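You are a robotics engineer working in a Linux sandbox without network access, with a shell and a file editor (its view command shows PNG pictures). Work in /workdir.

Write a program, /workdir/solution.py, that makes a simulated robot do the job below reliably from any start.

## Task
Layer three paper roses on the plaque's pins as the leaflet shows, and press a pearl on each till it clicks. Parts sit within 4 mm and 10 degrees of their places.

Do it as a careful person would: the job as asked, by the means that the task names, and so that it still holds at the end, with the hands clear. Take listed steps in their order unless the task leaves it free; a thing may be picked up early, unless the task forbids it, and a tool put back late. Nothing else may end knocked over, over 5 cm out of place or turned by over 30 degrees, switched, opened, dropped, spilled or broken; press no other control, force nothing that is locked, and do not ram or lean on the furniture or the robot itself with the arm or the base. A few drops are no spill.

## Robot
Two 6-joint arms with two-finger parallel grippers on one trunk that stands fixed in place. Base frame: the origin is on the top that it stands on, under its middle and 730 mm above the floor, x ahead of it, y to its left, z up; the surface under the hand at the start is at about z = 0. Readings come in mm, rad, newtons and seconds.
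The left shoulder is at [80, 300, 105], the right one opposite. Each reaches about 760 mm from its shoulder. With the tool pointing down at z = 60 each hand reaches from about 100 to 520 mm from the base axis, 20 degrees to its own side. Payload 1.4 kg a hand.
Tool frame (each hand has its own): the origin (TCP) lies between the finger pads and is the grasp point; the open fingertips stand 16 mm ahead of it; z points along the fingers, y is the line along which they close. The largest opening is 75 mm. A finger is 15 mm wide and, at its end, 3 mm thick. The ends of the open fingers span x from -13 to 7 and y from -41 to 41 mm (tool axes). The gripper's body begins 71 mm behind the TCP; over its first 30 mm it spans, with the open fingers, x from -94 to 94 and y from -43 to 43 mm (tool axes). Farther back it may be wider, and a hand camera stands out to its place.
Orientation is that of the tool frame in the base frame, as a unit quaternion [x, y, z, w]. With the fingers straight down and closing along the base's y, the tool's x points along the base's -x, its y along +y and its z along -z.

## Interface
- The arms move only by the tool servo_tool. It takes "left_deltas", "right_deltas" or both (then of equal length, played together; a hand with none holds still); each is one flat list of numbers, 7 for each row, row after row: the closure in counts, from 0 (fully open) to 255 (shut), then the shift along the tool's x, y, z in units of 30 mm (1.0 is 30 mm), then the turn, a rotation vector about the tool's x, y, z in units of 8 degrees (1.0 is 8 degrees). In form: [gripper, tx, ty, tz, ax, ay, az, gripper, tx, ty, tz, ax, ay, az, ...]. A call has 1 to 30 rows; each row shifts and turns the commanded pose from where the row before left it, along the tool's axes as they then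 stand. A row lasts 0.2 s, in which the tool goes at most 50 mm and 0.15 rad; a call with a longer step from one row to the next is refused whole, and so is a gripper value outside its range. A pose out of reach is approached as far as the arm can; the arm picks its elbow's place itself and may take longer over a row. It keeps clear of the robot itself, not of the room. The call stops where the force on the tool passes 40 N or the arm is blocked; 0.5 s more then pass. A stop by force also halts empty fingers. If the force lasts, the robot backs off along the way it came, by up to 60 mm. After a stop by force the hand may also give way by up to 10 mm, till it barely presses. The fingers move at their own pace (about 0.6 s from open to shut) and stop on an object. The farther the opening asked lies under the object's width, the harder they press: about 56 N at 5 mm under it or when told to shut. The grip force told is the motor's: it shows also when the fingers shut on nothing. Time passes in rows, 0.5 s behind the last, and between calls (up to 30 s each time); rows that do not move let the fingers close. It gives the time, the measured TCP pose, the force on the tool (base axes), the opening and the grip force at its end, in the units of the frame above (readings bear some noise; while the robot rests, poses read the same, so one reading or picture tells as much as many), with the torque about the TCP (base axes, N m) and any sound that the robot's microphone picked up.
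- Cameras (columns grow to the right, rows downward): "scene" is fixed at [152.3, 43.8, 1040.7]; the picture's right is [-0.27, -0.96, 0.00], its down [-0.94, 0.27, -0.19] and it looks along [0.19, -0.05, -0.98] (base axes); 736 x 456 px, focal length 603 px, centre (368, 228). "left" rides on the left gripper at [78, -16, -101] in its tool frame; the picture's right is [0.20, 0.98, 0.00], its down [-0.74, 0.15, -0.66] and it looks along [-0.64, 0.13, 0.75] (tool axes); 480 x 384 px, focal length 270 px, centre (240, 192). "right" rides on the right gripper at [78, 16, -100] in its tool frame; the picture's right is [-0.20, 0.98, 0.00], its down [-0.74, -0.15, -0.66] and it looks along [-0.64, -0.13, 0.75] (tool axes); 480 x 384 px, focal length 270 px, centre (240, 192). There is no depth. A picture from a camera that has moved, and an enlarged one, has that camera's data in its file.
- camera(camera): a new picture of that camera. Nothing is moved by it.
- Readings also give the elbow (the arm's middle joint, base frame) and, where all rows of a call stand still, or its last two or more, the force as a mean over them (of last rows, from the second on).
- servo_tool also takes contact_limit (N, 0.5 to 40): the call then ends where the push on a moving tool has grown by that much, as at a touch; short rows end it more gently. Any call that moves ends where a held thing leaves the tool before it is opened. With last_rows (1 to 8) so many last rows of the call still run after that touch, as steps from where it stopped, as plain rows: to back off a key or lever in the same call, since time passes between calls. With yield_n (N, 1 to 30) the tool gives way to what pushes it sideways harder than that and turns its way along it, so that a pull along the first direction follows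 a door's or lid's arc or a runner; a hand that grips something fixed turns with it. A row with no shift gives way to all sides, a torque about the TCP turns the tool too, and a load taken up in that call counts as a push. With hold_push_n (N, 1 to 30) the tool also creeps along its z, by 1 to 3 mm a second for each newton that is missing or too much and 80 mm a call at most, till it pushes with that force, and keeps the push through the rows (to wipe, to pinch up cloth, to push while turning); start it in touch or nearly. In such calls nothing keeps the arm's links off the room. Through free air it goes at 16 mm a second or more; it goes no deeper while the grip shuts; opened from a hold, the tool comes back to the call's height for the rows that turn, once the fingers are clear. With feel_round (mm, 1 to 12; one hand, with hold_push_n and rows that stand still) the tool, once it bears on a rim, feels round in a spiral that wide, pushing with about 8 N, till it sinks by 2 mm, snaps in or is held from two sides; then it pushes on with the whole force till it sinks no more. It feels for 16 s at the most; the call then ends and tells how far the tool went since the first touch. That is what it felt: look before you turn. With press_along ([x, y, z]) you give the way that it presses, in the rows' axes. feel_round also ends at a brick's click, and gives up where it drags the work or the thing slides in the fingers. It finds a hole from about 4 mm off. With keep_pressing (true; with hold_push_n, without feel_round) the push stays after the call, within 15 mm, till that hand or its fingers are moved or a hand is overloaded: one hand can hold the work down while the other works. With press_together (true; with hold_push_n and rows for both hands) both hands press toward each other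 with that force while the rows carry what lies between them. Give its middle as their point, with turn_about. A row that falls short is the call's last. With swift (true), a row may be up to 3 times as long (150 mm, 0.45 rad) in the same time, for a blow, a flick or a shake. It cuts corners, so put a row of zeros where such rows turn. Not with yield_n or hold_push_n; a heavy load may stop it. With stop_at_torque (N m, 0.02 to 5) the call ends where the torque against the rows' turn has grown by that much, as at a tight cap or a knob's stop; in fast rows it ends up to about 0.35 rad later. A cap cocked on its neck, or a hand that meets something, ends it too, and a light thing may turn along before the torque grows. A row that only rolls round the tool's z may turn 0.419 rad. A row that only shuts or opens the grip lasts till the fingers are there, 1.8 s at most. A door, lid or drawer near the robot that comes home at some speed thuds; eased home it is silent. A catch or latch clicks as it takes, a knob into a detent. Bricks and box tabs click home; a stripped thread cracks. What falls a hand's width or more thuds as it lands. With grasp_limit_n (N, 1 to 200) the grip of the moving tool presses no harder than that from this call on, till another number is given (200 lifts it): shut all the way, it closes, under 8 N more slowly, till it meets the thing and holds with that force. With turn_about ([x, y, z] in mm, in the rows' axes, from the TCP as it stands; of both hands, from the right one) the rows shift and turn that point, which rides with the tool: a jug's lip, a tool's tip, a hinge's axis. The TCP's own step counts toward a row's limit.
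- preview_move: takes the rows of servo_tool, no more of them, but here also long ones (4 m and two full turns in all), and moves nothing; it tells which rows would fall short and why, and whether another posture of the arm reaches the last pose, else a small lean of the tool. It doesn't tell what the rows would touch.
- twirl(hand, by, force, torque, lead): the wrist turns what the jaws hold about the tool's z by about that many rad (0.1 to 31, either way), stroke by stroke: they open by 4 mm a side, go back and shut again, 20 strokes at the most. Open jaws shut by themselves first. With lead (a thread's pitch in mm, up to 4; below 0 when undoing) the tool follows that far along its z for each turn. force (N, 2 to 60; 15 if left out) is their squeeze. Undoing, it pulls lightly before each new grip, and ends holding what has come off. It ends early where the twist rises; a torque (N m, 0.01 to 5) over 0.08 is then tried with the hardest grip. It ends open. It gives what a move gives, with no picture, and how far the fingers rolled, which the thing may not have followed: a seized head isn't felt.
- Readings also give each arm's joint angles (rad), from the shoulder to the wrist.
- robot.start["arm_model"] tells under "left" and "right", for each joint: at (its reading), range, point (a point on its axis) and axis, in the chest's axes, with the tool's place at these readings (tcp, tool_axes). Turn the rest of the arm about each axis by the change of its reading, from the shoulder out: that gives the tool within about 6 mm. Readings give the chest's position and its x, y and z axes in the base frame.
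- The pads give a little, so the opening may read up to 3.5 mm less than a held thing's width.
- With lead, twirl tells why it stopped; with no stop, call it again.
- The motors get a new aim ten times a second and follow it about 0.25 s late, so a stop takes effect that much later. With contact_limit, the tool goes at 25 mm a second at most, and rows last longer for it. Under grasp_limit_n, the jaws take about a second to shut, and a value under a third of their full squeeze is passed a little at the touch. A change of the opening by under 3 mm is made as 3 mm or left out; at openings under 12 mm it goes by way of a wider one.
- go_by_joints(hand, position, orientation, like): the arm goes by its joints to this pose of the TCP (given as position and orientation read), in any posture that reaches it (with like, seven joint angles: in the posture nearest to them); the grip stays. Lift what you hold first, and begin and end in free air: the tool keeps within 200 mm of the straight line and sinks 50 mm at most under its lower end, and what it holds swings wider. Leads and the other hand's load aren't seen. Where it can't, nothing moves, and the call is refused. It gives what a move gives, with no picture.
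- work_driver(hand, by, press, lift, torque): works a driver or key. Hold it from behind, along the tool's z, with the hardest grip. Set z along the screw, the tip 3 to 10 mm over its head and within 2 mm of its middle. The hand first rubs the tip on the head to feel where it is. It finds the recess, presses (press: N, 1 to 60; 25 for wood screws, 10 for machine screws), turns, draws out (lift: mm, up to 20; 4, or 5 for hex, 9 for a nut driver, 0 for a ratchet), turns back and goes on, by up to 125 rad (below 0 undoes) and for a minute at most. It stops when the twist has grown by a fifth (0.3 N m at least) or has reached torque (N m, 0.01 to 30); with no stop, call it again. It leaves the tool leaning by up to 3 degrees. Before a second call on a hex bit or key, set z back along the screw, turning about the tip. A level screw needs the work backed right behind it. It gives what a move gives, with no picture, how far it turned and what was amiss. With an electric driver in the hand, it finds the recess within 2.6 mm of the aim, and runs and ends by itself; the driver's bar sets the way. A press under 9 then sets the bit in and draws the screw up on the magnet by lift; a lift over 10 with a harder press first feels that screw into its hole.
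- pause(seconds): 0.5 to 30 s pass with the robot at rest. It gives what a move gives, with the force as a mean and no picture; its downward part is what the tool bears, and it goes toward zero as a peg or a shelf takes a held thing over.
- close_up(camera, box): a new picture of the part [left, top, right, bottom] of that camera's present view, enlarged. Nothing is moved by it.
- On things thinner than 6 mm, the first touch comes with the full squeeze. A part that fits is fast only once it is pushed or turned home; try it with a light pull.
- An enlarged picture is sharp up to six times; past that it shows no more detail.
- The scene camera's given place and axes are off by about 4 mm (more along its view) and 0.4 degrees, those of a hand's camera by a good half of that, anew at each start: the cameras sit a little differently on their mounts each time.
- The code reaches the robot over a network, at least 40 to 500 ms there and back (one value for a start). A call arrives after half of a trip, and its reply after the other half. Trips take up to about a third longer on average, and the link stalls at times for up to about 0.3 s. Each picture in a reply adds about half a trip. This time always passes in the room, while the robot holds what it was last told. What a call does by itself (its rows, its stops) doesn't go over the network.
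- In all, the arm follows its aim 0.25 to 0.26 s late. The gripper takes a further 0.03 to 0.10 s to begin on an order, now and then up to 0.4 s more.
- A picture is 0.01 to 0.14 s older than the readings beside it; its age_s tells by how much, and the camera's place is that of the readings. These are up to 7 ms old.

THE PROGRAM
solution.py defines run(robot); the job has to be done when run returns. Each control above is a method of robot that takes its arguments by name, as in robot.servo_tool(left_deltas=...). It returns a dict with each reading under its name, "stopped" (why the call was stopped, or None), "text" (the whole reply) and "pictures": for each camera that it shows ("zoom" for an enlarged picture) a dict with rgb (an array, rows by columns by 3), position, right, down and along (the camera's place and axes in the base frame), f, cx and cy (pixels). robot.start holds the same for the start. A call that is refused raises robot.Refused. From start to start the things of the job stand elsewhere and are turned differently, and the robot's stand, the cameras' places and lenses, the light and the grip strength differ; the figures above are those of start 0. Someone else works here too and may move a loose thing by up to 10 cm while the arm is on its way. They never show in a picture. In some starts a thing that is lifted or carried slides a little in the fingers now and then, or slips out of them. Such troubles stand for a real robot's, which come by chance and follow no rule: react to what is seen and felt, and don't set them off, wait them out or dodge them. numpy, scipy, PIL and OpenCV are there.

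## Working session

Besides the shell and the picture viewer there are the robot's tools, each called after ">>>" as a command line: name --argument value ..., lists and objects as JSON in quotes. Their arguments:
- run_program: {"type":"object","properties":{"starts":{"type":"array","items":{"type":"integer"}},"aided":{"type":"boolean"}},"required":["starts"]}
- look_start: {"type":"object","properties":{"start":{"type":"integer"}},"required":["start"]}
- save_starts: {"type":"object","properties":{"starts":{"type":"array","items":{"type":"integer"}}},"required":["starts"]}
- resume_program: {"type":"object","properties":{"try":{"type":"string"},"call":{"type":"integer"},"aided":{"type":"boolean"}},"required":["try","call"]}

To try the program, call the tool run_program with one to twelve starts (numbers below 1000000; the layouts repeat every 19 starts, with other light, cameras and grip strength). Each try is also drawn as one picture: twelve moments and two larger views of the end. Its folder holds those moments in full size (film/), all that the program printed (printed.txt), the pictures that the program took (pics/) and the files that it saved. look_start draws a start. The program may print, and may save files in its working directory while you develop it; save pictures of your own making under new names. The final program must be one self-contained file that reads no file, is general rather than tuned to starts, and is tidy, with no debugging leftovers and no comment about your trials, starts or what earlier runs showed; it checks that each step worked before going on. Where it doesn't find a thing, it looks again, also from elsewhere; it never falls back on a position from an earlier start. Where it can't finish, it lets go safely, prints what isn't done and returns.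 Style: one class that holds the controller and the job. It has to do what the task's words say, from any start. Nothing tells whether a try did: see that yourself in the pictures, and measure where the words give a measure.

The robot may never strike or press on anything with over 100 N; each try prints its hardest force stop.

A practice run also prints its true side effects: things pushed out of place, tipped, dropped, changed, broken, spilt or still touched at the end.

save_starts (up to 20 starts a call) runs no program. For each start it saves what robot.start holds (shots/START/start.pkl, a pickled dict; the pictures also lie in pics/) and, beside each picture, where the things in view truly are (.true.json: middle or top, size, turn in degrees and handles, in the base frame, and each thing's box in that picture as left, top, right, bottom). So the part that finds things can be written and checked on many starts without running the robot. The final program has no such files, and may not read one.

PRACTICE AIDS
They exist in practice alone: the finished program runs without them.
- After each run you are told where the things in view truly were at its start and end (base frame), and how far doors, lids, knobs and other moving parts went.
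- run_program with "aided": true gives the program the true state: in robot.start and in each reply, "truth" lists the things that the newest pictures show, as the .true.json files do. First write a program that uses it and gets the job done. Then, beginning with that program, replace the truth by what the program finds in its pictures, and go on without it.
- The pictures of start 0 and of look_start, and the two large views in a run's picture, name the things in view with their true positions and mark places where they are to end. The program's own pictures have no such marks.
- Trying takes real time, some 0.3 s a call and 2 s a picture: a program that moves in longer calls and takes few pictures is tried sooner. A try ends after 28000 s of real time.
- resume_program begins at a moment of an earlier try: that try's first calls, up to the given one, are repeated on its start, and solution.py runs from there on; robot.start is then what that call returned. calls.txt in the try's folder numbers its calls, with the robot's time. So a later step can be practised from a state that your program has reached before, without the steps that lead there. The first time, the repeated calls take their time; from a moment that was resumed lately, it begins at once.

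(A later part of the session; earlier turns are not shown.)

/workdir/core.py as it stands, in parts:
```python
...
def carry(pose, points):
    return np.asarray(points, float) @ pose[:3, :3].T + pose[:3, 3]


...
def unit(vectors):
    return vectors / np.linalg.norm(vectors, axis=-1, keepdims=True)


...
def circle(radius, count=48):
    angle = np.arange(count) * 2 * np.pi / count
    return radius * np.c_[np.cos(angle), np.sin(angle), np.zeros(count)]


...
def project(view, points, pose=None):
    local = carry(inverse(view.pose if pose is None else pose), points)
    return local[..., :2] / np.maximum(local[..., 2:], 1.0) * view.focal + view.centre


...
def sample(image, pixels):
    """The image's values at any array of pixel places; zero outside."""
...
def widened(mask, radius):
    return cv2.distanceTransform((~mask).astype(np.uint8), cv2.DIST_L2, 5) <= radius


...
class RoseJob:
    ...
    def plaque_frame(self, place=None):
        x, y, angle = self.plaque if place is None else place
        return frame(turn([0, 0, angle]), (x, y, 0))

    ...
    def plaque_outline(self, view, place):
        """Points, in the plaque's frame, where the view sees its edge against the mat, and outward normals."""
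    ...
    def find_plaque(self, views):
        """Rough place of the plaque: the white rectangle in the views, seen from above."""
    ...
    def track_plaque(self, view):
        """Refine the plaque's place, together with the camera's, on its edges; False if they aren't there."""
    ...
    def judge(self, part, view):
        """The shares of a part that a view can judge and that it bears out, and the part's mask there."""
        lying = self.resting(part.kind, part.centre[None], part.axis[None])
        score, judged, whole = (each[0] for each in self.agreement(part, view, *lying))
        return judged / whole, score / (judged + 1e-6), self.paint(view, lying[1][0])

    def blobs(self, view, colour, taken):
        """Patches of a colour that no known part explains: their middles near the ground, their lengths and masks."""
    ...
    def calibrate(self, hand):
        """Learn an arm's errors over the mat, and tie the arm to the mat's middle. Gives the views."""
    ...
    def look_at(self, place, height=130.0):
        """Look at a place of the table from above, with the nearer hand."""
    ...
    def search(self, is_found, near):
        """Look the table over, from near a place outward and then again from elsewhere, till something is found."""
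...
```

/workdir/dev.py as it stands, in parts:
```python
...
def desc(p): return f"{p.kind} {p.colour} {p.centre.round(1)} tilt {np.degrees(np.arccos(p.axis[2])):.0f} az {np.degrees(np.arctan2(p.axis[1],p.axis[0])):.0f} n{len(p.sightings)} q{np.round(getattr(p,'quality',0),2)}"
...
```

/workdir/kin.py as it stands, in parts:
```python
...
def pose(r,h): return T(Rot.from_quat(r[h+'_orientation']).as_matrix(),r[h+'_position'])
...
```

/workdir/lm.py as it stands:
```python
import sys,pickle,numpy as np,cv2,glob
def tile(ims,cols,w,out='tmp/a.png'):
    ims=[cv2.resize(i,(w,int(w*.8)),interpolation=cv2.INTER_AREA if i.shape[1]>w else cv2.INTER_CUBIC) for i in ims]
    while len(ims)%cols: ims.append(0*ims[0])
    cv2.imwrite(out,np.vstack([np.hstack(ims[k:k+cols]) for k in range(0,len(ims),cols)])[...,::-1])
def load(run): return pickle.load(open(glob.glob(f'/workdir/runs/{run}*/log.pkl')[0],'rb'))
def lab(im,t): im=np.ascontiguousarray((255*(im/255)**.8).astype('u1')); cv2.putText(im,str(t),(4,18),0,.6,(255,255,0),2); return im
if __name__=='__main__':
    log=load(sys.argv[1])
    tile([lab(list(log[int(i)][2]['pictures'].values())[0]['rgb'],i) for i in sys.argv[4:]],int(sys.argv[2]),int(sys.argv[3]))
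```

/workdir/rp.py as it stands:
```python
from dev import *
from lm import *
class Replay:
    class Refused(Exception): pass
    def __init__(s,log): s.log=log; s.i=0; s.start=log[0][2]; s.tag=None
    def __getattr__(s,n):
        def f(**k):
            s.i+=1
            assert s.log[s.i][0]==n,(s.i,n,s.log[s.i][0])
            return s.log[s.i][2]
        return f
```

>>> run_program --starts '[0,10,11,18]'

```text
start 0: the program ran to its end; ended at 3210 s after 1939 calls; force stops 0; side effects: none; picture: runs/013_start0/film.png
truly, at the start (base frame, mm): green leaf layer middle [537.0, 308.0, 16.0], turned 82.0 degrees; green leaf layer middle [245.0, -120.0, 16.0], turned -76.0 degrees; green leaf layer middle [509.0, -179.0, 16.0], turned 47.0 degrees; large pink petal layer middle [297.0, -294.0, 16.0], turned -161.0 degrees; large yellow petal layer middle [202.0, 199.0, 8.0], turned -14.0 degrees; large teal petal layer middle [348.0, 222.0, 16.0], turned -129.0 degrees; medium pink petal layer middle [532.0, 214.0, 16.0], turned -20.0 degrees; medium yellow petal layer middle [213.0, 92.0, 12.0], turned -54.0 degrees; medium teal petal layer middle [358.0, 305.0, 16.0], turned 12.0 degrees; small pink petal layer middle [497.0, -79.0, 16.0], turned -170.0 degrees; small yellow petal layer middle [443.0, 249.0, 16.0], turned 72.0 degrees; small teal petal layer middle [393.0, -162.0, 16.0], turned 145.0 degrees; pearl cap middle [449.0, 158.0, 16.0], turned -16.0 degrees; pearl cap middle [347.0, -123.0, 16.0], turned 122.0 degrees; pearl cap middle [423.0, 104.0, 16.0], turned 19.0 degrees; teal t-shirt middle [338.0, -450.0, 33.0], its own corners (two of the hem, then the upper outer ends) [[259.0, -397.0, 2.0], [434.0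, -377.0, 5.0], [405.0, -445.0, 1.0], [316.0, -453.0, 1.0]], the middle of its top edge [402.0, -467.0, 2.0], 18% lying open
truly, at the end (base frame, mm): green leaf layer middle [537.0, 308.0, 16.0], turned 82.0 degrees; green leaf layer middle [245.0, -120.0, 16.0], turned -76.0 degrees; green leaf layer middle [509.0, -179.0, 16.0], turned 47.0 degrees; large pink petal layer middle [297.0, -294.0, 16.0], turned -161.0 degrees; large yellow petal layer middle [201.0, 199.0, 8.0], turned -14.0 degrees; large teal petal layer middle [348.0, 222.0, 16.0], turned -129.0 degrees; medium pink petal layer middle [532.0, 214.0, 16.0], turned -20.0 degrees; medium yellow petal layer middle [213.0, 92.0, 12.0], turned -53.0 degrees; medium teal petal layer middle [358.0, 305.0, 16.0], turned 12.0 degrees; small pink petal layer middle [497.0, -79.0, 16.0], turned -170.0 degrees; small yellow petal layer middle [443.0, 249.0, 16.0], turned 72.0 degrees; small teal petal layer middle [393.0, -162.0, 16.0], turned 145.0 degrees; pearl cap middle [282.0, 261.0, 18.0], turned 30.0 degrees; pearl cap middle [324.0, -140.0, 18.0], turned -165.0 degrees; pearl cap middle [424.0, 101.0, 16.0], turned -65.0 degrees; teal t-shirt middle [338.0, -450.0, 33.0], its own corners (two of the hem, then the upper outer ends) [[259.0, -397.0, 2.0], [434.0, -377.0, 5.0], [405.0, -445.0, 1.0], [316.0, -453.0, 1.0]], the middle of its top edge [402.0, -467.0, 2.0], 18% lying open

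start 10: the program ran to its end; ended at 266 s after 169 calls; force stops 0; side effects: none; picture: runs/013_start10/film.png
truly, at the start (base frame, mm): green leaf layer middle [414.0, 242.0, 16.0], turned 48.0 degrees; green leaf layer middle [373.0, -440.0, 16.0], turned 33.0 degrees; green leaf layer middle [393.0, -268.0, 16.0], turned -58.0 degrees; large pink petal layer middle [470.0, -374.0, 16.0], turned 141.0 degrees; large yellow petal layer middle [185.0, 193.0, 7.0], turned 39.0 degrees; large teal petal layer middle [530.0, 80.0, 16.0], turned -177.0 degrees; medium pink petal layer middle [447.0, 74.0, 16.0], turned -13.0 degrees; medium yellow petal layer middle [232.0, -257.0, 16.0], turned -56.0 degrees; medium teal petal layer middle [531.0, 144.0, 16.0], turned -21.0 degrees; small pink petal layer middle [427.0, -103.0, 16.0], turned -68.0 degrees; small yellow petal layer middle [477.0, -58.0, 16.0], turned 162.0 degrees; small teal petal layer middle [505.0, -217.0, 16.0], turned 64.0 degrees; pearl cap middle [559.0, -283.0, 9.0], turned -28.0 degrees; pearl cap middle [530.0, -179.0, 16.0], turned 137.0 degrees; pearl cap middle [488.0, 129.0, 16.0], turned 1.0 degrees; brown project board middle [380.0, -100.0, 5.0], turned -90.0 degrees
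truly, at the end (base frame, mm): green leaf layer middle [414.0, 242.0, 16.0], turned 48.0 degrees; green leaf layer middle [373.0, -440.0, 16.0], turned 33.0 degrees; green leaf layer middle [393.0, -268.0, 16.0], turned -58.0 degrees; large pink petal layer middle [470.0, -374.0, 16.0], turned 141.0 degrees; large yellow petal layer middle [185.0, 193.0, 7.0], turned 39.0 degrees; large teal petal layer middle [530.0, 80.0, 16.0], turned -177.0 degrees; medium pink petal layer middle [447.0, 74.0, 16.0], turned -13.0 degrees; medium yellow petal layer middle [232.0, -257.0, 16.0], turned -56.0 degrees; medium teal petal layer middle [531.0, 144.0, 16.0], turned -21.0 degrees; small pink petal layer middle [427.0, -103.0, 16.0], turned -68.0 degrees; small yellow petal layer middle [477.0, -58.0, 16.0], turned 162.0 degrees; small teal petal layer middle [505.0, -217.0, 16.0], turned 64.0 degrees; pearl cap middle [559.0, -283.0, 9.0], turned -28.0 degrees; pearl cap middle [530.0, -179.0, 16.0], turned 137.0 degrees; pearl cap middle [488.0, 129.0, 16.0], turned 1.0 degrees; teal t-shirt middle [338.0, -600.0, 33.0], its own corners (two of the hem, then the upper outer ends) [[259.0, -547.0, 2.0], [434.0, -527.0, 5.0], [405.0, -595.0, 1.0], [316.0, -603.0, 1.0]], the middle of its top edge [402.0, -617.0, 2.0], 18% lying open

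start 11: the program ran to its end; ended at 148 s after 91 calls; force stops 0; side effects: none; picture: runs/013_start11/film.png
truly, at the start (base frame, mm): green leaf layer middle [292.0, 303.0, 16.0], turned -154.0 degrees; green leaf layer middle [380.0, -192.0, 16.0], turned 10.0 degrees; green leaf layer middle [498.0, -40.0, 16.0], turned -46.0 degrees; large pink petal layer middle [473.0, -209.0, 16.0], turned -124.0 degrees; large yellow petal layer middle [481.0, 431.0, 16.0], turned -133.0 degrees; large teal petal layer middle [460.0, 295.0, 16.0], turned -176.0 degrees; medium pink petal layer middle [387.0, 278.0, 16.0], turned 157.0 degrees; medium yellow petal layer middle [210.0, 204.0, 11.0], turned 27.0 degrees; medium teal petal layer middle [261.0, 475.0, 16.0], turned -85.0 degrees; small pink petal layer middle [479.0, 114.0, 16.0], turned 45.0 degrees; small yellow petal layer middle [548.0, 243.0, 10.0], turned 93.0 degrees; small teal petal layer middle [391.0, -116.0, 16.0], turned 91.0 degrees; pearl cap middle [447.0, 70.0, 16.0], turned -141.0 degrees; pearl cap middle [507.0, 236.0, 16.0], turned -2.0 degrees; pearl cap middle [498.0, 180.0, 16.0], turned 31.0 degrees; teal t-shirt middle [338.0, -400.0, 33.0], its own corners (two of the hem, then the upper outer ends) [[259.0, -347.0, 2.0], [434.0, -327.0, 5.0], [405.0, -395.0, 1.0], [316.0, -403.0, 1.0]], the middle of its top edge [402.0, -417.0, 2.0], 18% lying open
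truly, at the end (base frame, mm): green leaf layer middle [292.0, 303.0, 16.0], turned -154.0 degrees; green leaf layer middle [380.0, -192.0, 16.0], turned 10.0 degrees; green leaf layer middle [498.0, -40.0, 16.0], turned -46.0 degrees; large pink petal layer middle [473.0, -209.0, 16.0], turned -124.0 degrees; large yellow petal layer middle [481.0, 431.0, 16.0], turned -133.0 degrees; large teal petal layer middle [460.0, 295.0, 16.0], turned -176.0 degrees; medium pink petal layer middle [387.0, 278.0, 16.0], turned 157.0 degrees; medium yellow petal layer middle [210.0, 204.0, 11.0], turned 27.0 degrees; medium teal petal layer middle [261.0, 475.0, 16.0], turned -85.0 degrees; small pink petal layer middle [479.0, 114.0, 16.0], turned 45.0 degrees; small yellow petal layer middle [548.0, 243.0, 10.0], turned 93.0 degrees; small teal petal layer middle [391.0, -116.0, 16.0], turned 91.0 degrees; pearl cap middle [448.0, 68.0, 16.0], turned -56.0 degrees; pearl cap middle [432.0, 232.0, 16.0], turned 94.0 degrees; pearl cap middle [500.0, 178.0, 16.0], turned -52.0 degrees; brown project board middle [380.0, 100.0, 5.0], turned -90.0 degrees

start 18: the program ran to its end; ended at 316 s after 177 calls; force stops 0; side effects: none; picture: runs/013_start18/film.png
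truly, at the start (base frame, mm): green leaf layer middle [441.0, 389.0, 12.0], turned -169.0 degrees; green leaf layer middle [201.0, -94.0, 8.0], turned -69.0 degrees; green leaf layer middle [476.0, -133.0, 16.0], turned 80.0 degrees; large pink petal layer middle [446.0, -262.0, 16.0], turned 86.0 degrees; large yellow petal layer middle [212.0, 330.0, 12.0], turned -108.0 degrees; large teal petal layer middle [496.0, 223.0, 16.0], turned -36.0 degrees; medium pink petal layer middle [374.0, 228.0, 16.0], turned 109.0 degrees; medium yellow petal layer middle [210.0, 70.0, 9.0], turned 69.0 degrees; medium teal petal layer middle [234.0, 159.0, 16.0], turned 43.0 degrees; small pink petal layer middle [526.0, 159.0, 16.0], turned -178.0 degrees; small yellow petal layer middle [482.0, 119.0, 16.0], turned -49.0 degrees; pearl cap middle [503.0, 12.0, 16.0], turned 104.0 degrees; pearl cap middle [425.0, 145.0, 16.0], turned 78.0 degrees; pearl cap middle [555.0, -20.0, 9.0], turned -5.0 degrees; wooden heart middle [499.0, -460.0, 9.0], turned -75.0 degrees; teal t-shirt middle [338.0, -500.0, 33.0], its own corners (two of the hem, then the upper outer ends) [[259.0, -447.0, 2.0], [434.0, -427.0, 5.0], [405.0, -495.0, 1.0], [316.0, -503.0, 1.0]], the middle of its top edge [402.0, -517.0, 2.0], 18% lying open
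truly, at the end (base frame, mm): green leaf layer middle [441.0, 389.0, 12.0], turned -169.0 degrees; green leaf layer middle [201.0, -94.0, 8.0], turned -69.0 degrees; green leaf layer middle [476.0, -133.0, 16.0], turned 80.0 degrees; large pink petal layer middle [446.0, -262.0, 16.0], turned 86.0 degrees; large yellow petal layer middle [212.0, 330.0, 12.0], turned -108.0 degrees; large teal petal layer middle [496.0, 223.0, 16.0], turned -36.0 degrees; medium pink petal layer middle [374.0, 228.0, 16.0], turned 109.0 degrees; medium yellow petal layer middle [210.0, 70.0, 9.0], turned 69.0 degrees; medium teal petal layer middle [234.0, 159.0, 16.0], turned 43.0 degrees; small pink petal layer middle [526.0, 159.0, 16.0], turned -178.0 degrees; small yellow petal layer middle [482.0, 119.0, 16.0], turned -49.0 degrees; small teal petal layer middle [497.0, -207.0, 16.0], turned -41.0 degrees; pearl cap middle [503.0, 12.0, 16.0], turned 104.0 degrees; pearl cap middle [425.0, 145.0, 16.0], turned 78.0 degrees; pearl cap middle [555.0, -20.0, 9.0], turned -5.0 degrees; teal t-shirt middle [338.0, -500.0, 33.0], its own corners (two of the hem, then the upper outer ends) [[259.0, -447.0, 2.0], [434.0, -427.0, 5.0], [405.0, -495.0, 1.0], [316.0, -503.0, 1.0]], the middle of its top edge [402.0, -517.0, 2.0], 18% lying open
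```

```bash
cd /workdir; for s in 0 10 11 18; do echo == $s; cut -c1-230 runs/013_start$s/out.txt | sed 's/ q\[.*\]$//' | head -44; done
```

```text
== 0
[ 28    50] mat [390.  50.] plaque True [341.31  50.15   0.02] ([47, 38], 194)
[ 90   135] leaf green [550.3 306.7  16. ] tilt 0 az 0 n1
[ 90   135] small yellow [453.3 248.7  16. ] tilt 0 az 0 n1
[ 90   135] pearl white [460.6 158.2  17.1] tilt 107 az 159 n1
[ 90   135] medium teal [367.1 305.1  17.1] tilt 9 az 12 n1
[ 90   135] pearl white [434.6 105.8  15.9] tilt 90 az -149 n1
[ 90   135] large yellow [211.4 197.7   7.8] tilt 7 az -120 n1
[ 90   135] large teal [357.1 221.5  16.5] tilt 5 az 61 n1
[ 90   135] medium yellow [223.6  92.1  11.7] tilt 53 az -174 n1
[ 90   135] leaf green [ 256.  -120.6   16.8] tilt 9 az 16 n1
[ 90   135] small pink [507.1 -79.8  16. ] tilt 0 az 0 n1
[ 90   135] leaf green [ 522.8 -179.    16. ] tilt 0 az 0 n1
[ 90   135] small teal [ 402.8 -162.4   16. ] tilt 0 az 0 n1
[ 90   135] pearl white [ 356.  -120.5   15.9] tilt 90 az -60 n1
[ 90   135] large pink [ 307.6 -294.3   16. ] tilt 0 az 0 n1
[ 90   135] medium pink [542.7 213.7  16. ] tilt 0 az 0 n1
[ 90   135] PLAN pearl white [460.6 158.2  17.1] tilt 107 az 159 n1 q[0.98 0.71 0.  ] | left head -20 (bear -20 r 418) lean 0 end 0 crowd 0.0
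[ 94   142] pick False pearl white [460.8 157.8  15.9] tilt 90 az 159 n2 q[0.99 0.82 0.  ] 27.9
[ 94   142] PLAN pearl white [460.8 157.8  15.9] tilt 90 az 159 n2 q[0.99 0.82 0.  ] | left head -20 (bear -20 r 418) lean 32 end -36 crowd 0.0
[100   155] pick True pearl white [460.8 157.8  15.9] tilt 90 az 159 n3 q[0.98 0.71 0.  ] 12.9
[102   155] tip z 14.56
[110   168] put [290.16 261.39  17.07] []
[231   362] search False
[231   362] PLAN pearl white [434.6 105.8  15.9] tilt 90 az -149 n1 q[0.96 0.78 0.  ] | right head 30 (bear 49 r 537) lean 36 end -36 crowd 0.3
[236   372] pick False pearl white [436.7 101.6  15.9] tilt 90 az -171 n1 q[0.98 0.21 0.  ] 27.5
[360   575] search False
[360   575] PLAN pearl white [435.5 101.7  15.9] tilt 90 az -166 n1 q[0.98 0.85 0.  ] | left head 10 (bear -28 r 418) lean 36 end -36 crowd 0.3
[365   589] pick False pearl white [436.5 101.6  15.9] tilt 90 az -169 n1 q[0.97 0.29 0.  ] 30.3
[491   787] search False
[491   787] PLAN pearl white [435.5 102.2  15.9] tilt 90 az -162 n1 q[0.98 0.83 0.  ] | right head 20 (bear 48 r 535) lean 36 end -36 crowd 0.3
[496   798] pick False pearl white [436.5 101.8  15.9] tilt 90 az -169 n1 q[0.99 0.35 0.  ] 28.2
[622  1000] search False
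[622  1000] PLAN pearl white [435.9 102.2  15.9] tilt 90 az -159 n1 q[0.97 0.84 0.  ] | right head 20 (bear 48 r 535) lean 36 end -36 crowd 0.3
[627  1010] pick False pearl white [436.6 101.7  15.9] tilt 90 az -169 n1 q[0.98 0.34 0.  ] 28.2
[753  1212] search False
[753  1212] PLAN pearl white [436.  102.2  15.9] tilt 90 az -158 n1 q[0.98 0.83 0.  ] | right head 20 (bear 48 r 535) lean 36 end -36 crowd 0.3
[758  1222] pick False pearl white [436.7 101.6  15.9] tilt 90 az -170 n1 q[0.98 0.35 0.  ] 27.5
[883  1424] search False
[883  1424] PLAN pearl white [435.6 102.3  15.9] tilt 90 az -160 n1 q[0.98 0.83 0.  ] | right head 20 (bear 48 r 535) lean 36 end -36 crowd 0.3
[888  1434] pick False pearl white [436.5 101.7  15.9] tilt 90 az -171 n1 q[0.99 0.32 0.  ] 28.2
[1014  1637] search False
[1014  1637] PLAN pearl white [ 358.1 -118.5   15.9] tilt 90 az -57 n1 q[0.98 0.83 0.  ] | right head -60 (bear 33 r 331) lean -28 end 36 crowd 0.0
[1021  1651] pick True pearl white [ 358.3 -118.5   15.9] tilt 90 az -55 n2 q[0.99 0.77 0.  ] 12.6
[1023  1651] tip z 14.09
== 10
[ 28    52] mat [390. -90.] plaque True [340.58 -89.42  -0.  ] ([57, 38], 185)
[169   266] leaf green [424.8 250.8  16.9] tilt 8 az -11 n1
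[169   266] medium teal [541.5 153.6  16. ] tilt 0 az 0 n1
[169   266] medium pink [453.6  87.8  18.5] tilt 29 az -56 n1
[169   266] large teal [540.5  90.4  16. ] tilt 0 az 0 n1
[169   266] large yellow [193.8 203.2   8.3] tilt 13 az -51 n1
[169   266] pearl white [ 538.4 -167.    15.9] tilt 90 az -36 n1
[169   266] leaf green [ 404.5 -260.1   16. ] tilt 0 az 0 n1
[169   266] small pink [436.9 -93.   16. ] tilt 0 az 0 n1
[169   266] small teal [ 515.7 -207.5   16. ] tilt 0 az 0 n1
[169   266] large pink [ 480.9 -363.6   16. ] tilt 0 az 0 n1
[169   266] medium yellow [ 241.8 -247.1   16. ] tilt 0 az 0 n1
[169   266] leaf green [ 386.6 -433.1   16. ] tilt 0 az 0 n1
[169   266] small yellow [487.4 -47.8  16. ] tilt 0 az 0 n1
[169   266] Traceback (most recent call last):
  File "solution.py", line 5, in run
    try: body(S,J,p)
         ~~~~^^^^^^^
  File "solution.py", line 17, in body
    if sum(q.kind=='pearl' for q in J.parts)<3-J.heights.count(5): p('search',J.search(lambda:sum(q.kind=='pearl' for q in J.parts)>=3-J.heights.count(5),J.lost_at))
                                                                                                                                                          ^^^^^^^^^
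AttributeError: 'RoseJob' object has no attribute 'lost_at'. Did you mean: 'look_at'?

== 11
[ 28    52] mat [390.  90.] plaque True [340.66  90.08   0.01] ([42, 45], 190)
[ 87   140] large yellow [492.  421.1  16. ] tilt 0 az 0 n1
[ 87   140] medium pink [397.3 268.3  16. ] tilt 0 az 0 n1
[ 87   140] leaf green [304.2 292.2  10.5] tilt 179 az 87 n1
[ 87   140] medium teal [271.3 464.8  16.5] tilt 5 az 72 n1
[ 87   140] small pink [489.5 103.8  16. ] tilt 0 az 0 n1
[ 87   140] pearl white [510.3 171.7  15.9] tilt 90 az -150 n1
[ 87   140] small yellow [562.1 233.1   9.8] tilt 34 az -4 n1
[ 87   140] leaf green [512.7 -51.2  16. ] tilt 0 az 0 n1
[ 87   140] medium yellow [219.7 195.4  10. ] tilt 37 az -145 n1
[ 87   140] leaf green [ 393.9 -206.4   16. ] tilt 0 az 0 n1
[ 87   140] pearl white [455.1  59.2  15.9] tilt 90 az 44 n1
[ 87   140] small teal [ 400.9 -125.8   16. ] tilt 0 az 0 n1
[ 87   140] large pink [ 484.4 -218.3   16. ] tilt 0 az 0 n1
[ 87   140] pearl white [519.2 225.8  15.9] tilt 90 az 174 n1
[ 87   140] large teal [471.4 285.   16. ] tilt 0 az 0 n1
[ 87   140] PLAN pearl white [519.2 225.8  15.9] tilt 90 az 174 n1 q[1.   0.89 0.  ] | left head -10 (bear -8 r 454) lean 32 end -36 crowd 0.0
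[ 91   147] pick False pearl white [516.4 228.8  18.3] tilt 124 az -1 n1 q[ 1.   -1.    0.03] 27.8
[ 91   147] Traceback (most recent call last):
  File "solution.py", line 5, in run
    try: body(S,J,p)
         ~~~~^^^^^^^
  File "solution.py", line 17, in body
    if sum(q.kind=='pearl' for q in J.parts)<3-J.heights.count(5): p('search',J.search(lambda:sum(q.kind=='pearl' for q in J.parts)>=3-J.heights.count(5),J.lost_at))
                                                                                                                                                          ^^^^^^^^^
AttributeError: 'RoseJob' object has no attribute 'lost_at'. Did you mean: 'look_at'?

== 18
[ 28    56] mat [390. -10.] plaque True [343.69  -9.94   0.  ] ([75, 54], 199)
[177   315] leaf green [452.7 381.3  12.4] tilt 27 az 87 n1
[177   315] large teal [505.9 212.1  16. ] tilt 0 az 0 n1
[177   315] medium pink [384.2 217.8  16. ] tilt 0 az 0 n1
[177   315] pearl white [435.1 136.6  15.9] tilt 90 az -107 n1
[177   315] small pink [536.5 149.4  16. ] tilt 0 az 0 n1
[177   315] large yellow [221.3 319.4  13.1] tilt 43 az 171 n1
[177   315] medium yellow [218.9  61.3  10.4] tilt 15 az -159 n1
[177   315] medium teal [243.1 149.3  17. ] tilt 9 az -47 n1
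[177   315] leaf green [ 210.1 -103.4    9.8] tilt 10 az 123 n1
[177   315] leaf green [ 490.4 -142.7   16. ] tilt 0 az 0 n1
[177   315] small teal [ 507.5 -217.2   16. ] tilt 0 az 0 n1
[177   315] large pink [ 456.  -272.8   16. ] tilt 0 az 0 n1
[177   315] pearl white [513.3   3.8  15.9] tilt 90 az -69 n1
[177   315] Traceback (most recent call last):
  File "solution.py", line 5, in run
    try: body(S,J,p)
         ~~~~^^^^^^^
  File "solution.py", line 17, in body
    if sum(q.kind=='pearl' for q in J.parts)<3-J.heights.count(5): p('search',J.search(lambda:sum(q.kind=='pearl' for q in J.parts)>=3-J.heights.count(5),J.lost_at))
                                                                                                                                                          ^^^^^^^^^
AttributeError: 'RoseJob' object has no attribute 'lost_at'. Did you mean: 'look_at'?
```

```bash
cd /workdir && tail -n +45 runs/013_start0/out.txt | cut -c1-150 | grep -v search | head -8; ls -la runs/013_start0/log.pkl; python - <<'E'
from lm import *
log=load('013_start0')
idx=[93,94,101,102,104,108,109,110,235,236,364,365]
ims=[]
for i in range(91,113):
    if log[i][0] in('camera','close_up'): ims.append(lab(list(log[i][2]['pictures'].values())[0]['rgb'],i))
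for i in range(232,237):
    if log[i][0] in('camera','close_up'): ims.append(lab(list(log[i][2]['pictures'].values())[0]['rgb'],i))
tile(ims[:15],5,380)
pickle.dump(log[:240],open('runs/013_start0/log.pkl','wb'))
E
```

```text
[1032  1666] put [ 337.68 -140.74   18.21] []
[1153  1865] PLAN pearl white [436.1 102.1  15.9] tilt 90 az -158 n1 q[0.97 0.85 0.  ] | right head 20 (bear 48 r 535) lean 36 end -36 crowd 0.3
[1158  1880] pick False pearl white [436.6 101.5  15.9] tilt 90 az -169 n1 q[0.98 0.36 0.  ] 27.9
[1281  2082] PLAN pearl white [435.9 102.2  15.9] tilt 90 az -160 n1 q[0.98 0.83 0.  ] | right head 20 (bear 48 r 535) lean 36 end -36 crowd 0.3
[1286  2096] pick False pearl white [436.3 101.7  15.9] tilt 90 az -164 n1 q[0.98 0.33 0.  ] 30.3
[1408  2297] PLAN pearl white [435.9 102.2  15.9] tilt 90 az -159 n1 q[0.98 0.79 0.  ] | right head 20 (bear 48 r 535) lean 36 end -36 crowd 0.3
[1413  2313] pick False pearl white [436.7 101.6  15.9] tilt 90 az -170 n1 q[0.99 0.35 0.  ] 26.9
[1538  2515] PLAN pearl white [435.8 102.2  15.9] tilt 90 az -159 n1 q[0.98 0.85 0.  ] | right head 20 (bear 48 r 535) lean 36 end -36 crowd 0.3
-rw-r--r-- 1 agent agent 522734422 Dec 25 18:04 runs/013_start0/log.pkl
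```

View /workdir/tmp/a.png

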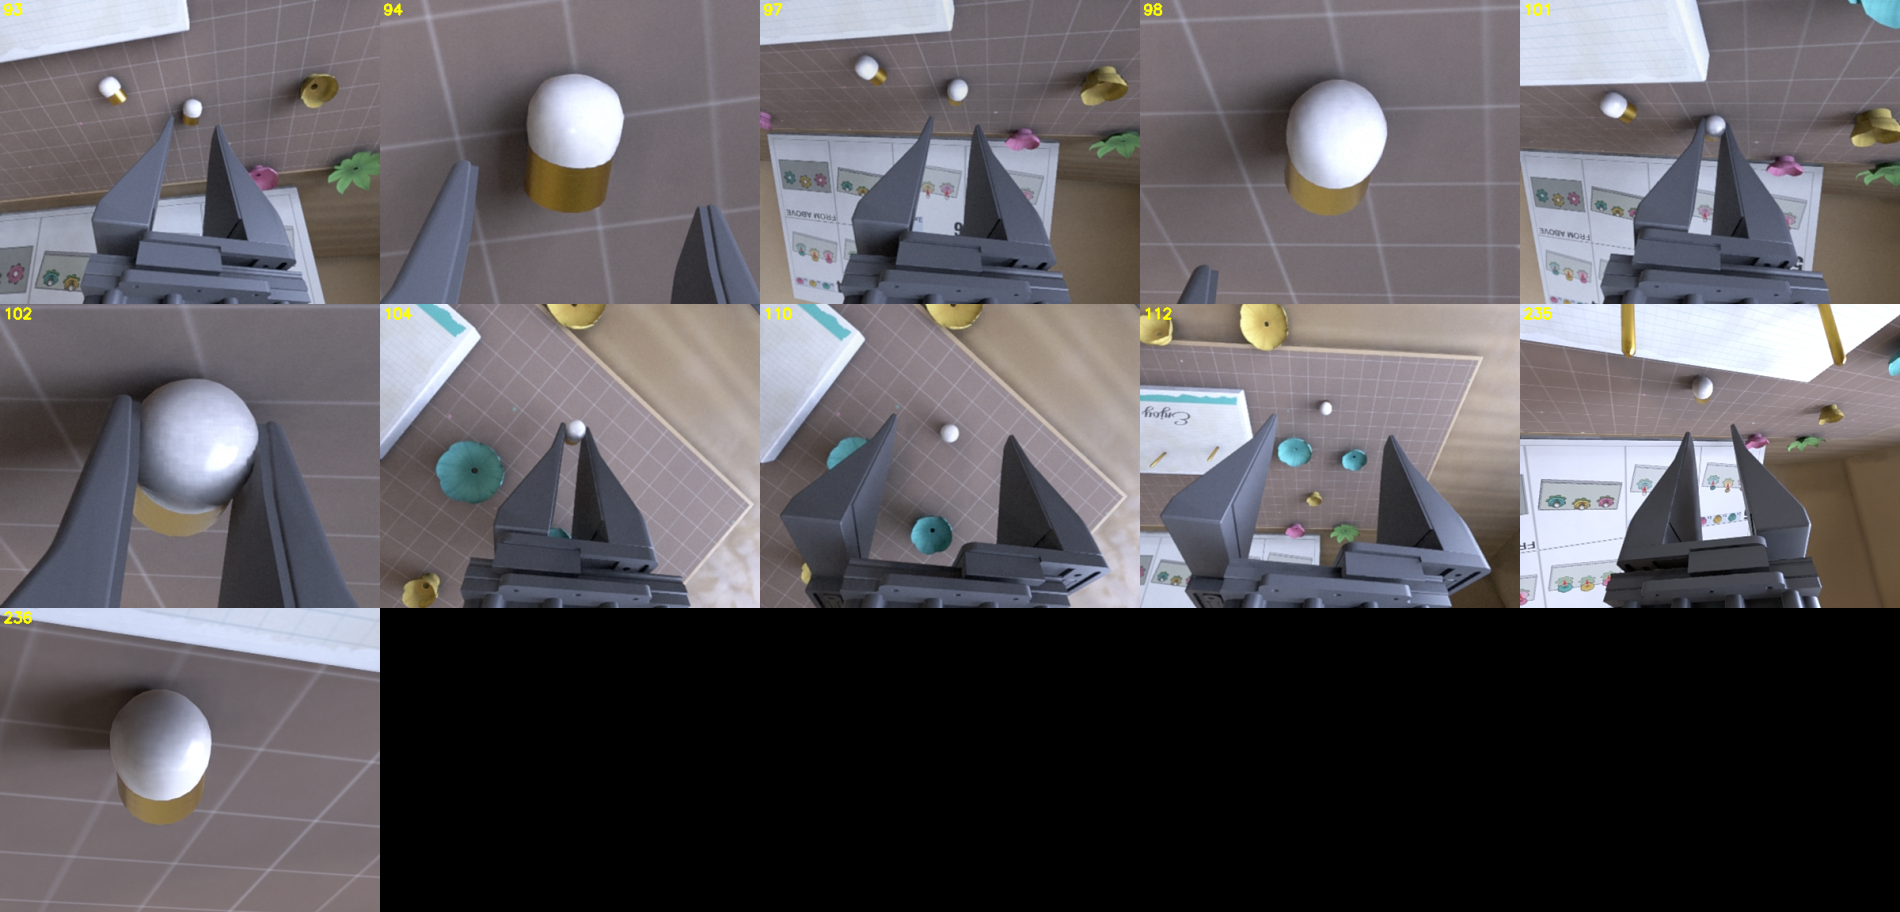

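```bash
cd /workdir && cat > t25.py <<'E'
from rp import *
import importlib.util
ims=[]
for st,miss in ((10,[(569,-273,9),(498,139,16)]),(18,[(492,109,16),(565,-30,9)])):
    log=pickle.load(open(f'runs/013_start{st}/log.pkl','rb')); S=Replay(log); J=RoseJob(S)
    nb=J.name_blob; ob=J.observe
    def name_blob(close,kinds,colour,centre):
        r=nb(close,kinds,colour,centre)
        if r is None: print('   unnamed',S.i,kinds,colour,centre.round()); ims.append(lab(close.rgb,f'{st} {S.i}'))
        return r
    def observe(hand,view,but=None):
        i=S.i; before=list(J.parts); ob(hand,view,but)
        for q in before:
            if not any(q is e for e in J.parts): print('   forgot',i,desc(q),np.round(J.judge(q,view)[:2],2))
        for m in miss:
            px=project(view,np.array(m,float))
            if sample(view.free,px[None])[0]>.5:
                b=[(round(br),round(l),round(float((view.free[widened(pa,2)]>0).mean()),2)) for c,br,l,pa in J.blobs(view,'yellow',np.zeros(view.free.shape,bool)) if np.linalg.norm(c-m)<20]
                print(st,i,m,'steep',unit(view.pose[:3,3]-m)[2].round(2),b)
    J.name_blob=name_blob; J.observe=observe
    V=J.calibrate(J.hands['left'])+J.calibrate(J.hands['right'])
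    J.plaque=J.find_plaque(V); H,v=J.look_at(J.plaque[:2]); J.track_plaque(v)
    J.search(lambda:len(J.parts)>=15 or S.i>130,J.mat+[0,400])
tile(ims[:18],6,300)
E
python t25.py
```

```text
10 31 (498, 139, 16) steep 0.66 []
10 33 (498, 139, 16) steep 0.62 []
10 35 (498, 139, 16) steep 0.69 [(4, 8, 1.0)]
10 38 (498, 139, 16) steep 0.72 []
10 41 (498, 139, 16) steep 0.68 []
10 51 (498, 139, 16) steep 0.54 []
10 54 (569, -273, 9) steep 0.57 []
   forgot 65 small yellow [487.2 -48.   16. ] tilt 0 az 0 n1 q[0.97 0.64 0.  ] [ 0.89 -0.16]
10 76 (569, -273, 9) steep 0.67 []
10 85 (498, 139, 16) steep 0.67 []
   forgot 87 small yellow [490.6 -47.8  18.5] tilt 30 az 40 n1 q[0.98 0.74 0.08] [0.94 0.19]
10 94 (498, 139, 16) steep 0.55 []
   forgot 96 small yellow [487.4 -49.2  16. ] tilt 0 az 0 n1 q[0.98 0.79 0.  ] [0.88 0.05]
10 96 (569, -273, 9) steep 0.41 []
10 96 (498, 139, 16) steep 0.61 []
10 101 (498, 139, 16) steep 0.72 []
10 105 (498, 139, 16) steep 0.72 []
   unnamed 109 ['pearl'] yellow [506. 139.  16.]
   forgot 108 small yellow [487.1 -49.4  16. ] tilt 0 az 0 n1 q[0.98 0.68 0.  ] [0.82 0.14]
10 108 (569, -273, 9) steep 0.63 []
10 108 (498, 139, 16) steep 0.53 [(5, 9, 1.0)]
10 111 (569, -273, 9) steep 0.6 []
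10 114 (498, 139, 16) steep 0.49 []
10 116 (569, -273, 9) steep 0.49 []
10 116 (498, 139, 16) steep 0.4 []
   forgot 118 small yellow [487.4 -48.   16. ] tilt 0 az 0 n1 q[0.98 0.61 0.  ] [0.91 0.13]
10 118 (569, -273, 9) steep 0.65 []
10 121 (569, -273, 9) steep 0.68 []
10 123 (569, -273, 9) steep 0.67 []
10 125 (569, -273, 9) steep 0.66 []
10 127 (569, -273, 9) steep 0.52 []
10 130 (498, 139, 16) steep 0.65 [(3, 6, 1.0)]
10 132 (498, 139, 16) steep 0.7 []
18 39 (492, 109, 16) steep 0.7 [(15, 18, 0.92)]
18 39 (565, -30, 9) steep 0.53 []
18 48 (492, 109, 16) steep 0.49 []
18 48 (565, -30, 9) steep 0.4 []
18 54 (565, -30, 9) steep 0.56 []
18 56 (492, 109, 16) steep 0.72 [(10, 20, 1.0)]
18 56 (565, -30, 9) steep 0.57 []
   forgot 59 small yellow [494.3 109.8  18.8] tilt 53 az -35 n1 q[0.99 0.7  0.05] [ 0.94 -0.11]
18 59 (492, 109, 16) steep 0.53 [(11, 20, 1.0)]
18 64 (492, 109, 16) steep 0.45 []
   forgot 68 pearl white [555.3 -19.6  16. ] tilt 0 az 0 n1 q[0.42 0.68 0.  ] [ 0.74 -1.  ]
   forgot 68 small yellow [496.2 108.9  18.7] tilt 33 az -7 n1 q[0.99 0.81 0.03] [0.8  0.04]
18 68 (492, 109, 16) steep 0.56 [(13, 17, 0.85)]
18 68 (565, -30, 9) steep 0.59 []
18 71 (565, -30, 9) steep 0.6 []
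18 74 (565, -30, 9) steep 0.58 []
   unnamed 83 ['small'] pink [ 493. -471.    7.]
   unnamed 86 ['large', 'medium'] pink [ 502. -460.    7.]
   unnamed 92 ['medium', 'small'] yellow [497. 105.  16.]
18 91 (492, 109, 16) steep 0.67 [(14, 22, 1.0)]
18 98 (492, 109, 16) steep 0.51 [(10, 19, 1.0)]
   forgot 101 pearl white [512.6   4.   15.9] tilt 90 az -75 n1 q[0.99 0.89 0.  ] [ 0.87 -0.55]
   forgot 101 small yellow [498.2 106.5  18.5] tilt 30 az -30 n1 q[0.97 0.75 0.02] [0.88 0.19]
18 101 (492, 109, 16) steep 0.56 [(12, 20, 1.0)]
18 101 (565, -30, 9) steep 0.46 []
18 105 (492, 109, 16) steep 0.73 [(16, 22, 1.0)]
18 107 (492, 109, 16) steep 0.69 [(15, 22, 1.0)]
18 111 (492, 109, 16) steep 0.73 [(17, 22, 0.98)]
18 114 (565, -30, 9) steep 0.62 []
   forgot 116 small yellow [496.1 107.3  18.6] tilt 30 az 3 n1 q[0.99 0.79 0.01] [ 0.91 -0.05]
18 116 (492, 109, 16) steep 0.58 [(14, 18, 1.0)]
18 116 (565, -30, 9) steep 0.6 []
18 119 (565, -30, 9) steep 0.54 []
18 121 (492, 109, 16) steep 0.47 []
18 121 (565, -30, 9) steep 0.5 []
   forgot 123 small yellow [492.8 109.6  16. ] tilt 0 az 0 n1 q[0.97 0.68 0.  ] [0.89 0.15]
18 123 (492, 109, 16) steep 0.56 [(17, 19, 1.0)]
18 123 (565, -30, 9) steep 0.62 []
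   unnamed 133 ['small'] pink [ 506. -452.    7.]
```

View /workdir/tmp/a.png

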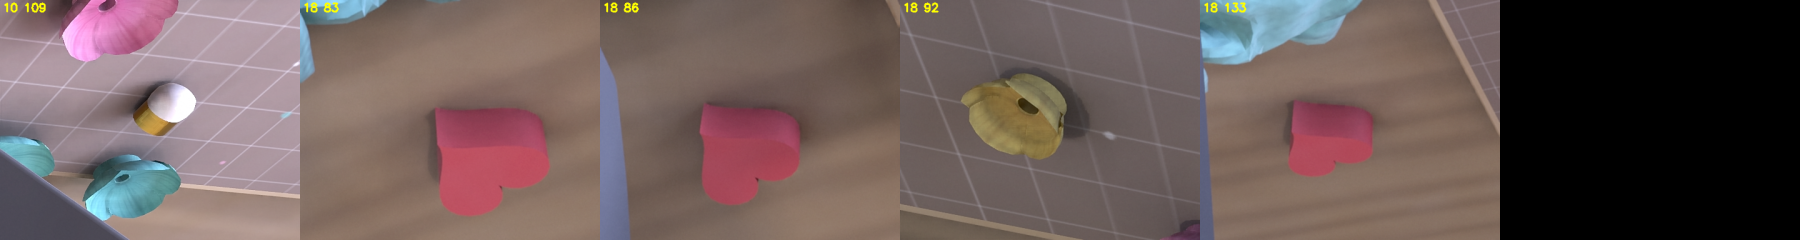

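```bash
cd /workdir && cat > t26.py <<'E'
from rp import *
ims=[]
for st in (18,0):
    log=pickle.load(open(f'runs/013_start{st}/log.pkl','rb')); S=Replay(log); J=RoseJob(S)
    V=J.calibrate(J.hands['left'])+J.calibrate(J.hands['right'])
    J.plaque=J.find_plaque(V); print(J.plaque); H,v=J.look_at(J.plaque[:2]); J.track_plaque(v); print(J.plaque,v.plaque_fit)
    im=cv2.resize(v.rgb,None,fx=3,fy=3,interpolation=cv2.INTER_CUBIC)
    for pl,c in ((J.plaque,(255,0,0)),(np.r_[J.mat-[50,0],0],(0,200,0))):
        pts,_=J.plaque_outline(v,pl)
        for u in project(v,carry(J.plaque_frame(pl),pts)): cv2.circle(im,tuple(((u+.5)*3-.5).round().astype(int)),1,c,-1)
    ims.append(im[:760])
cv2.imwrite('tmp/a.png',np.vstack(ims)[...,::-1])
E
python t26.py
```

```text
[338. -10.   0.]
[343.69  -9.94   0.  ] ([75, 54], 199)
[338.  50.   0.]
[341.31  50.15   0.02] ([47, 38], 194)
```

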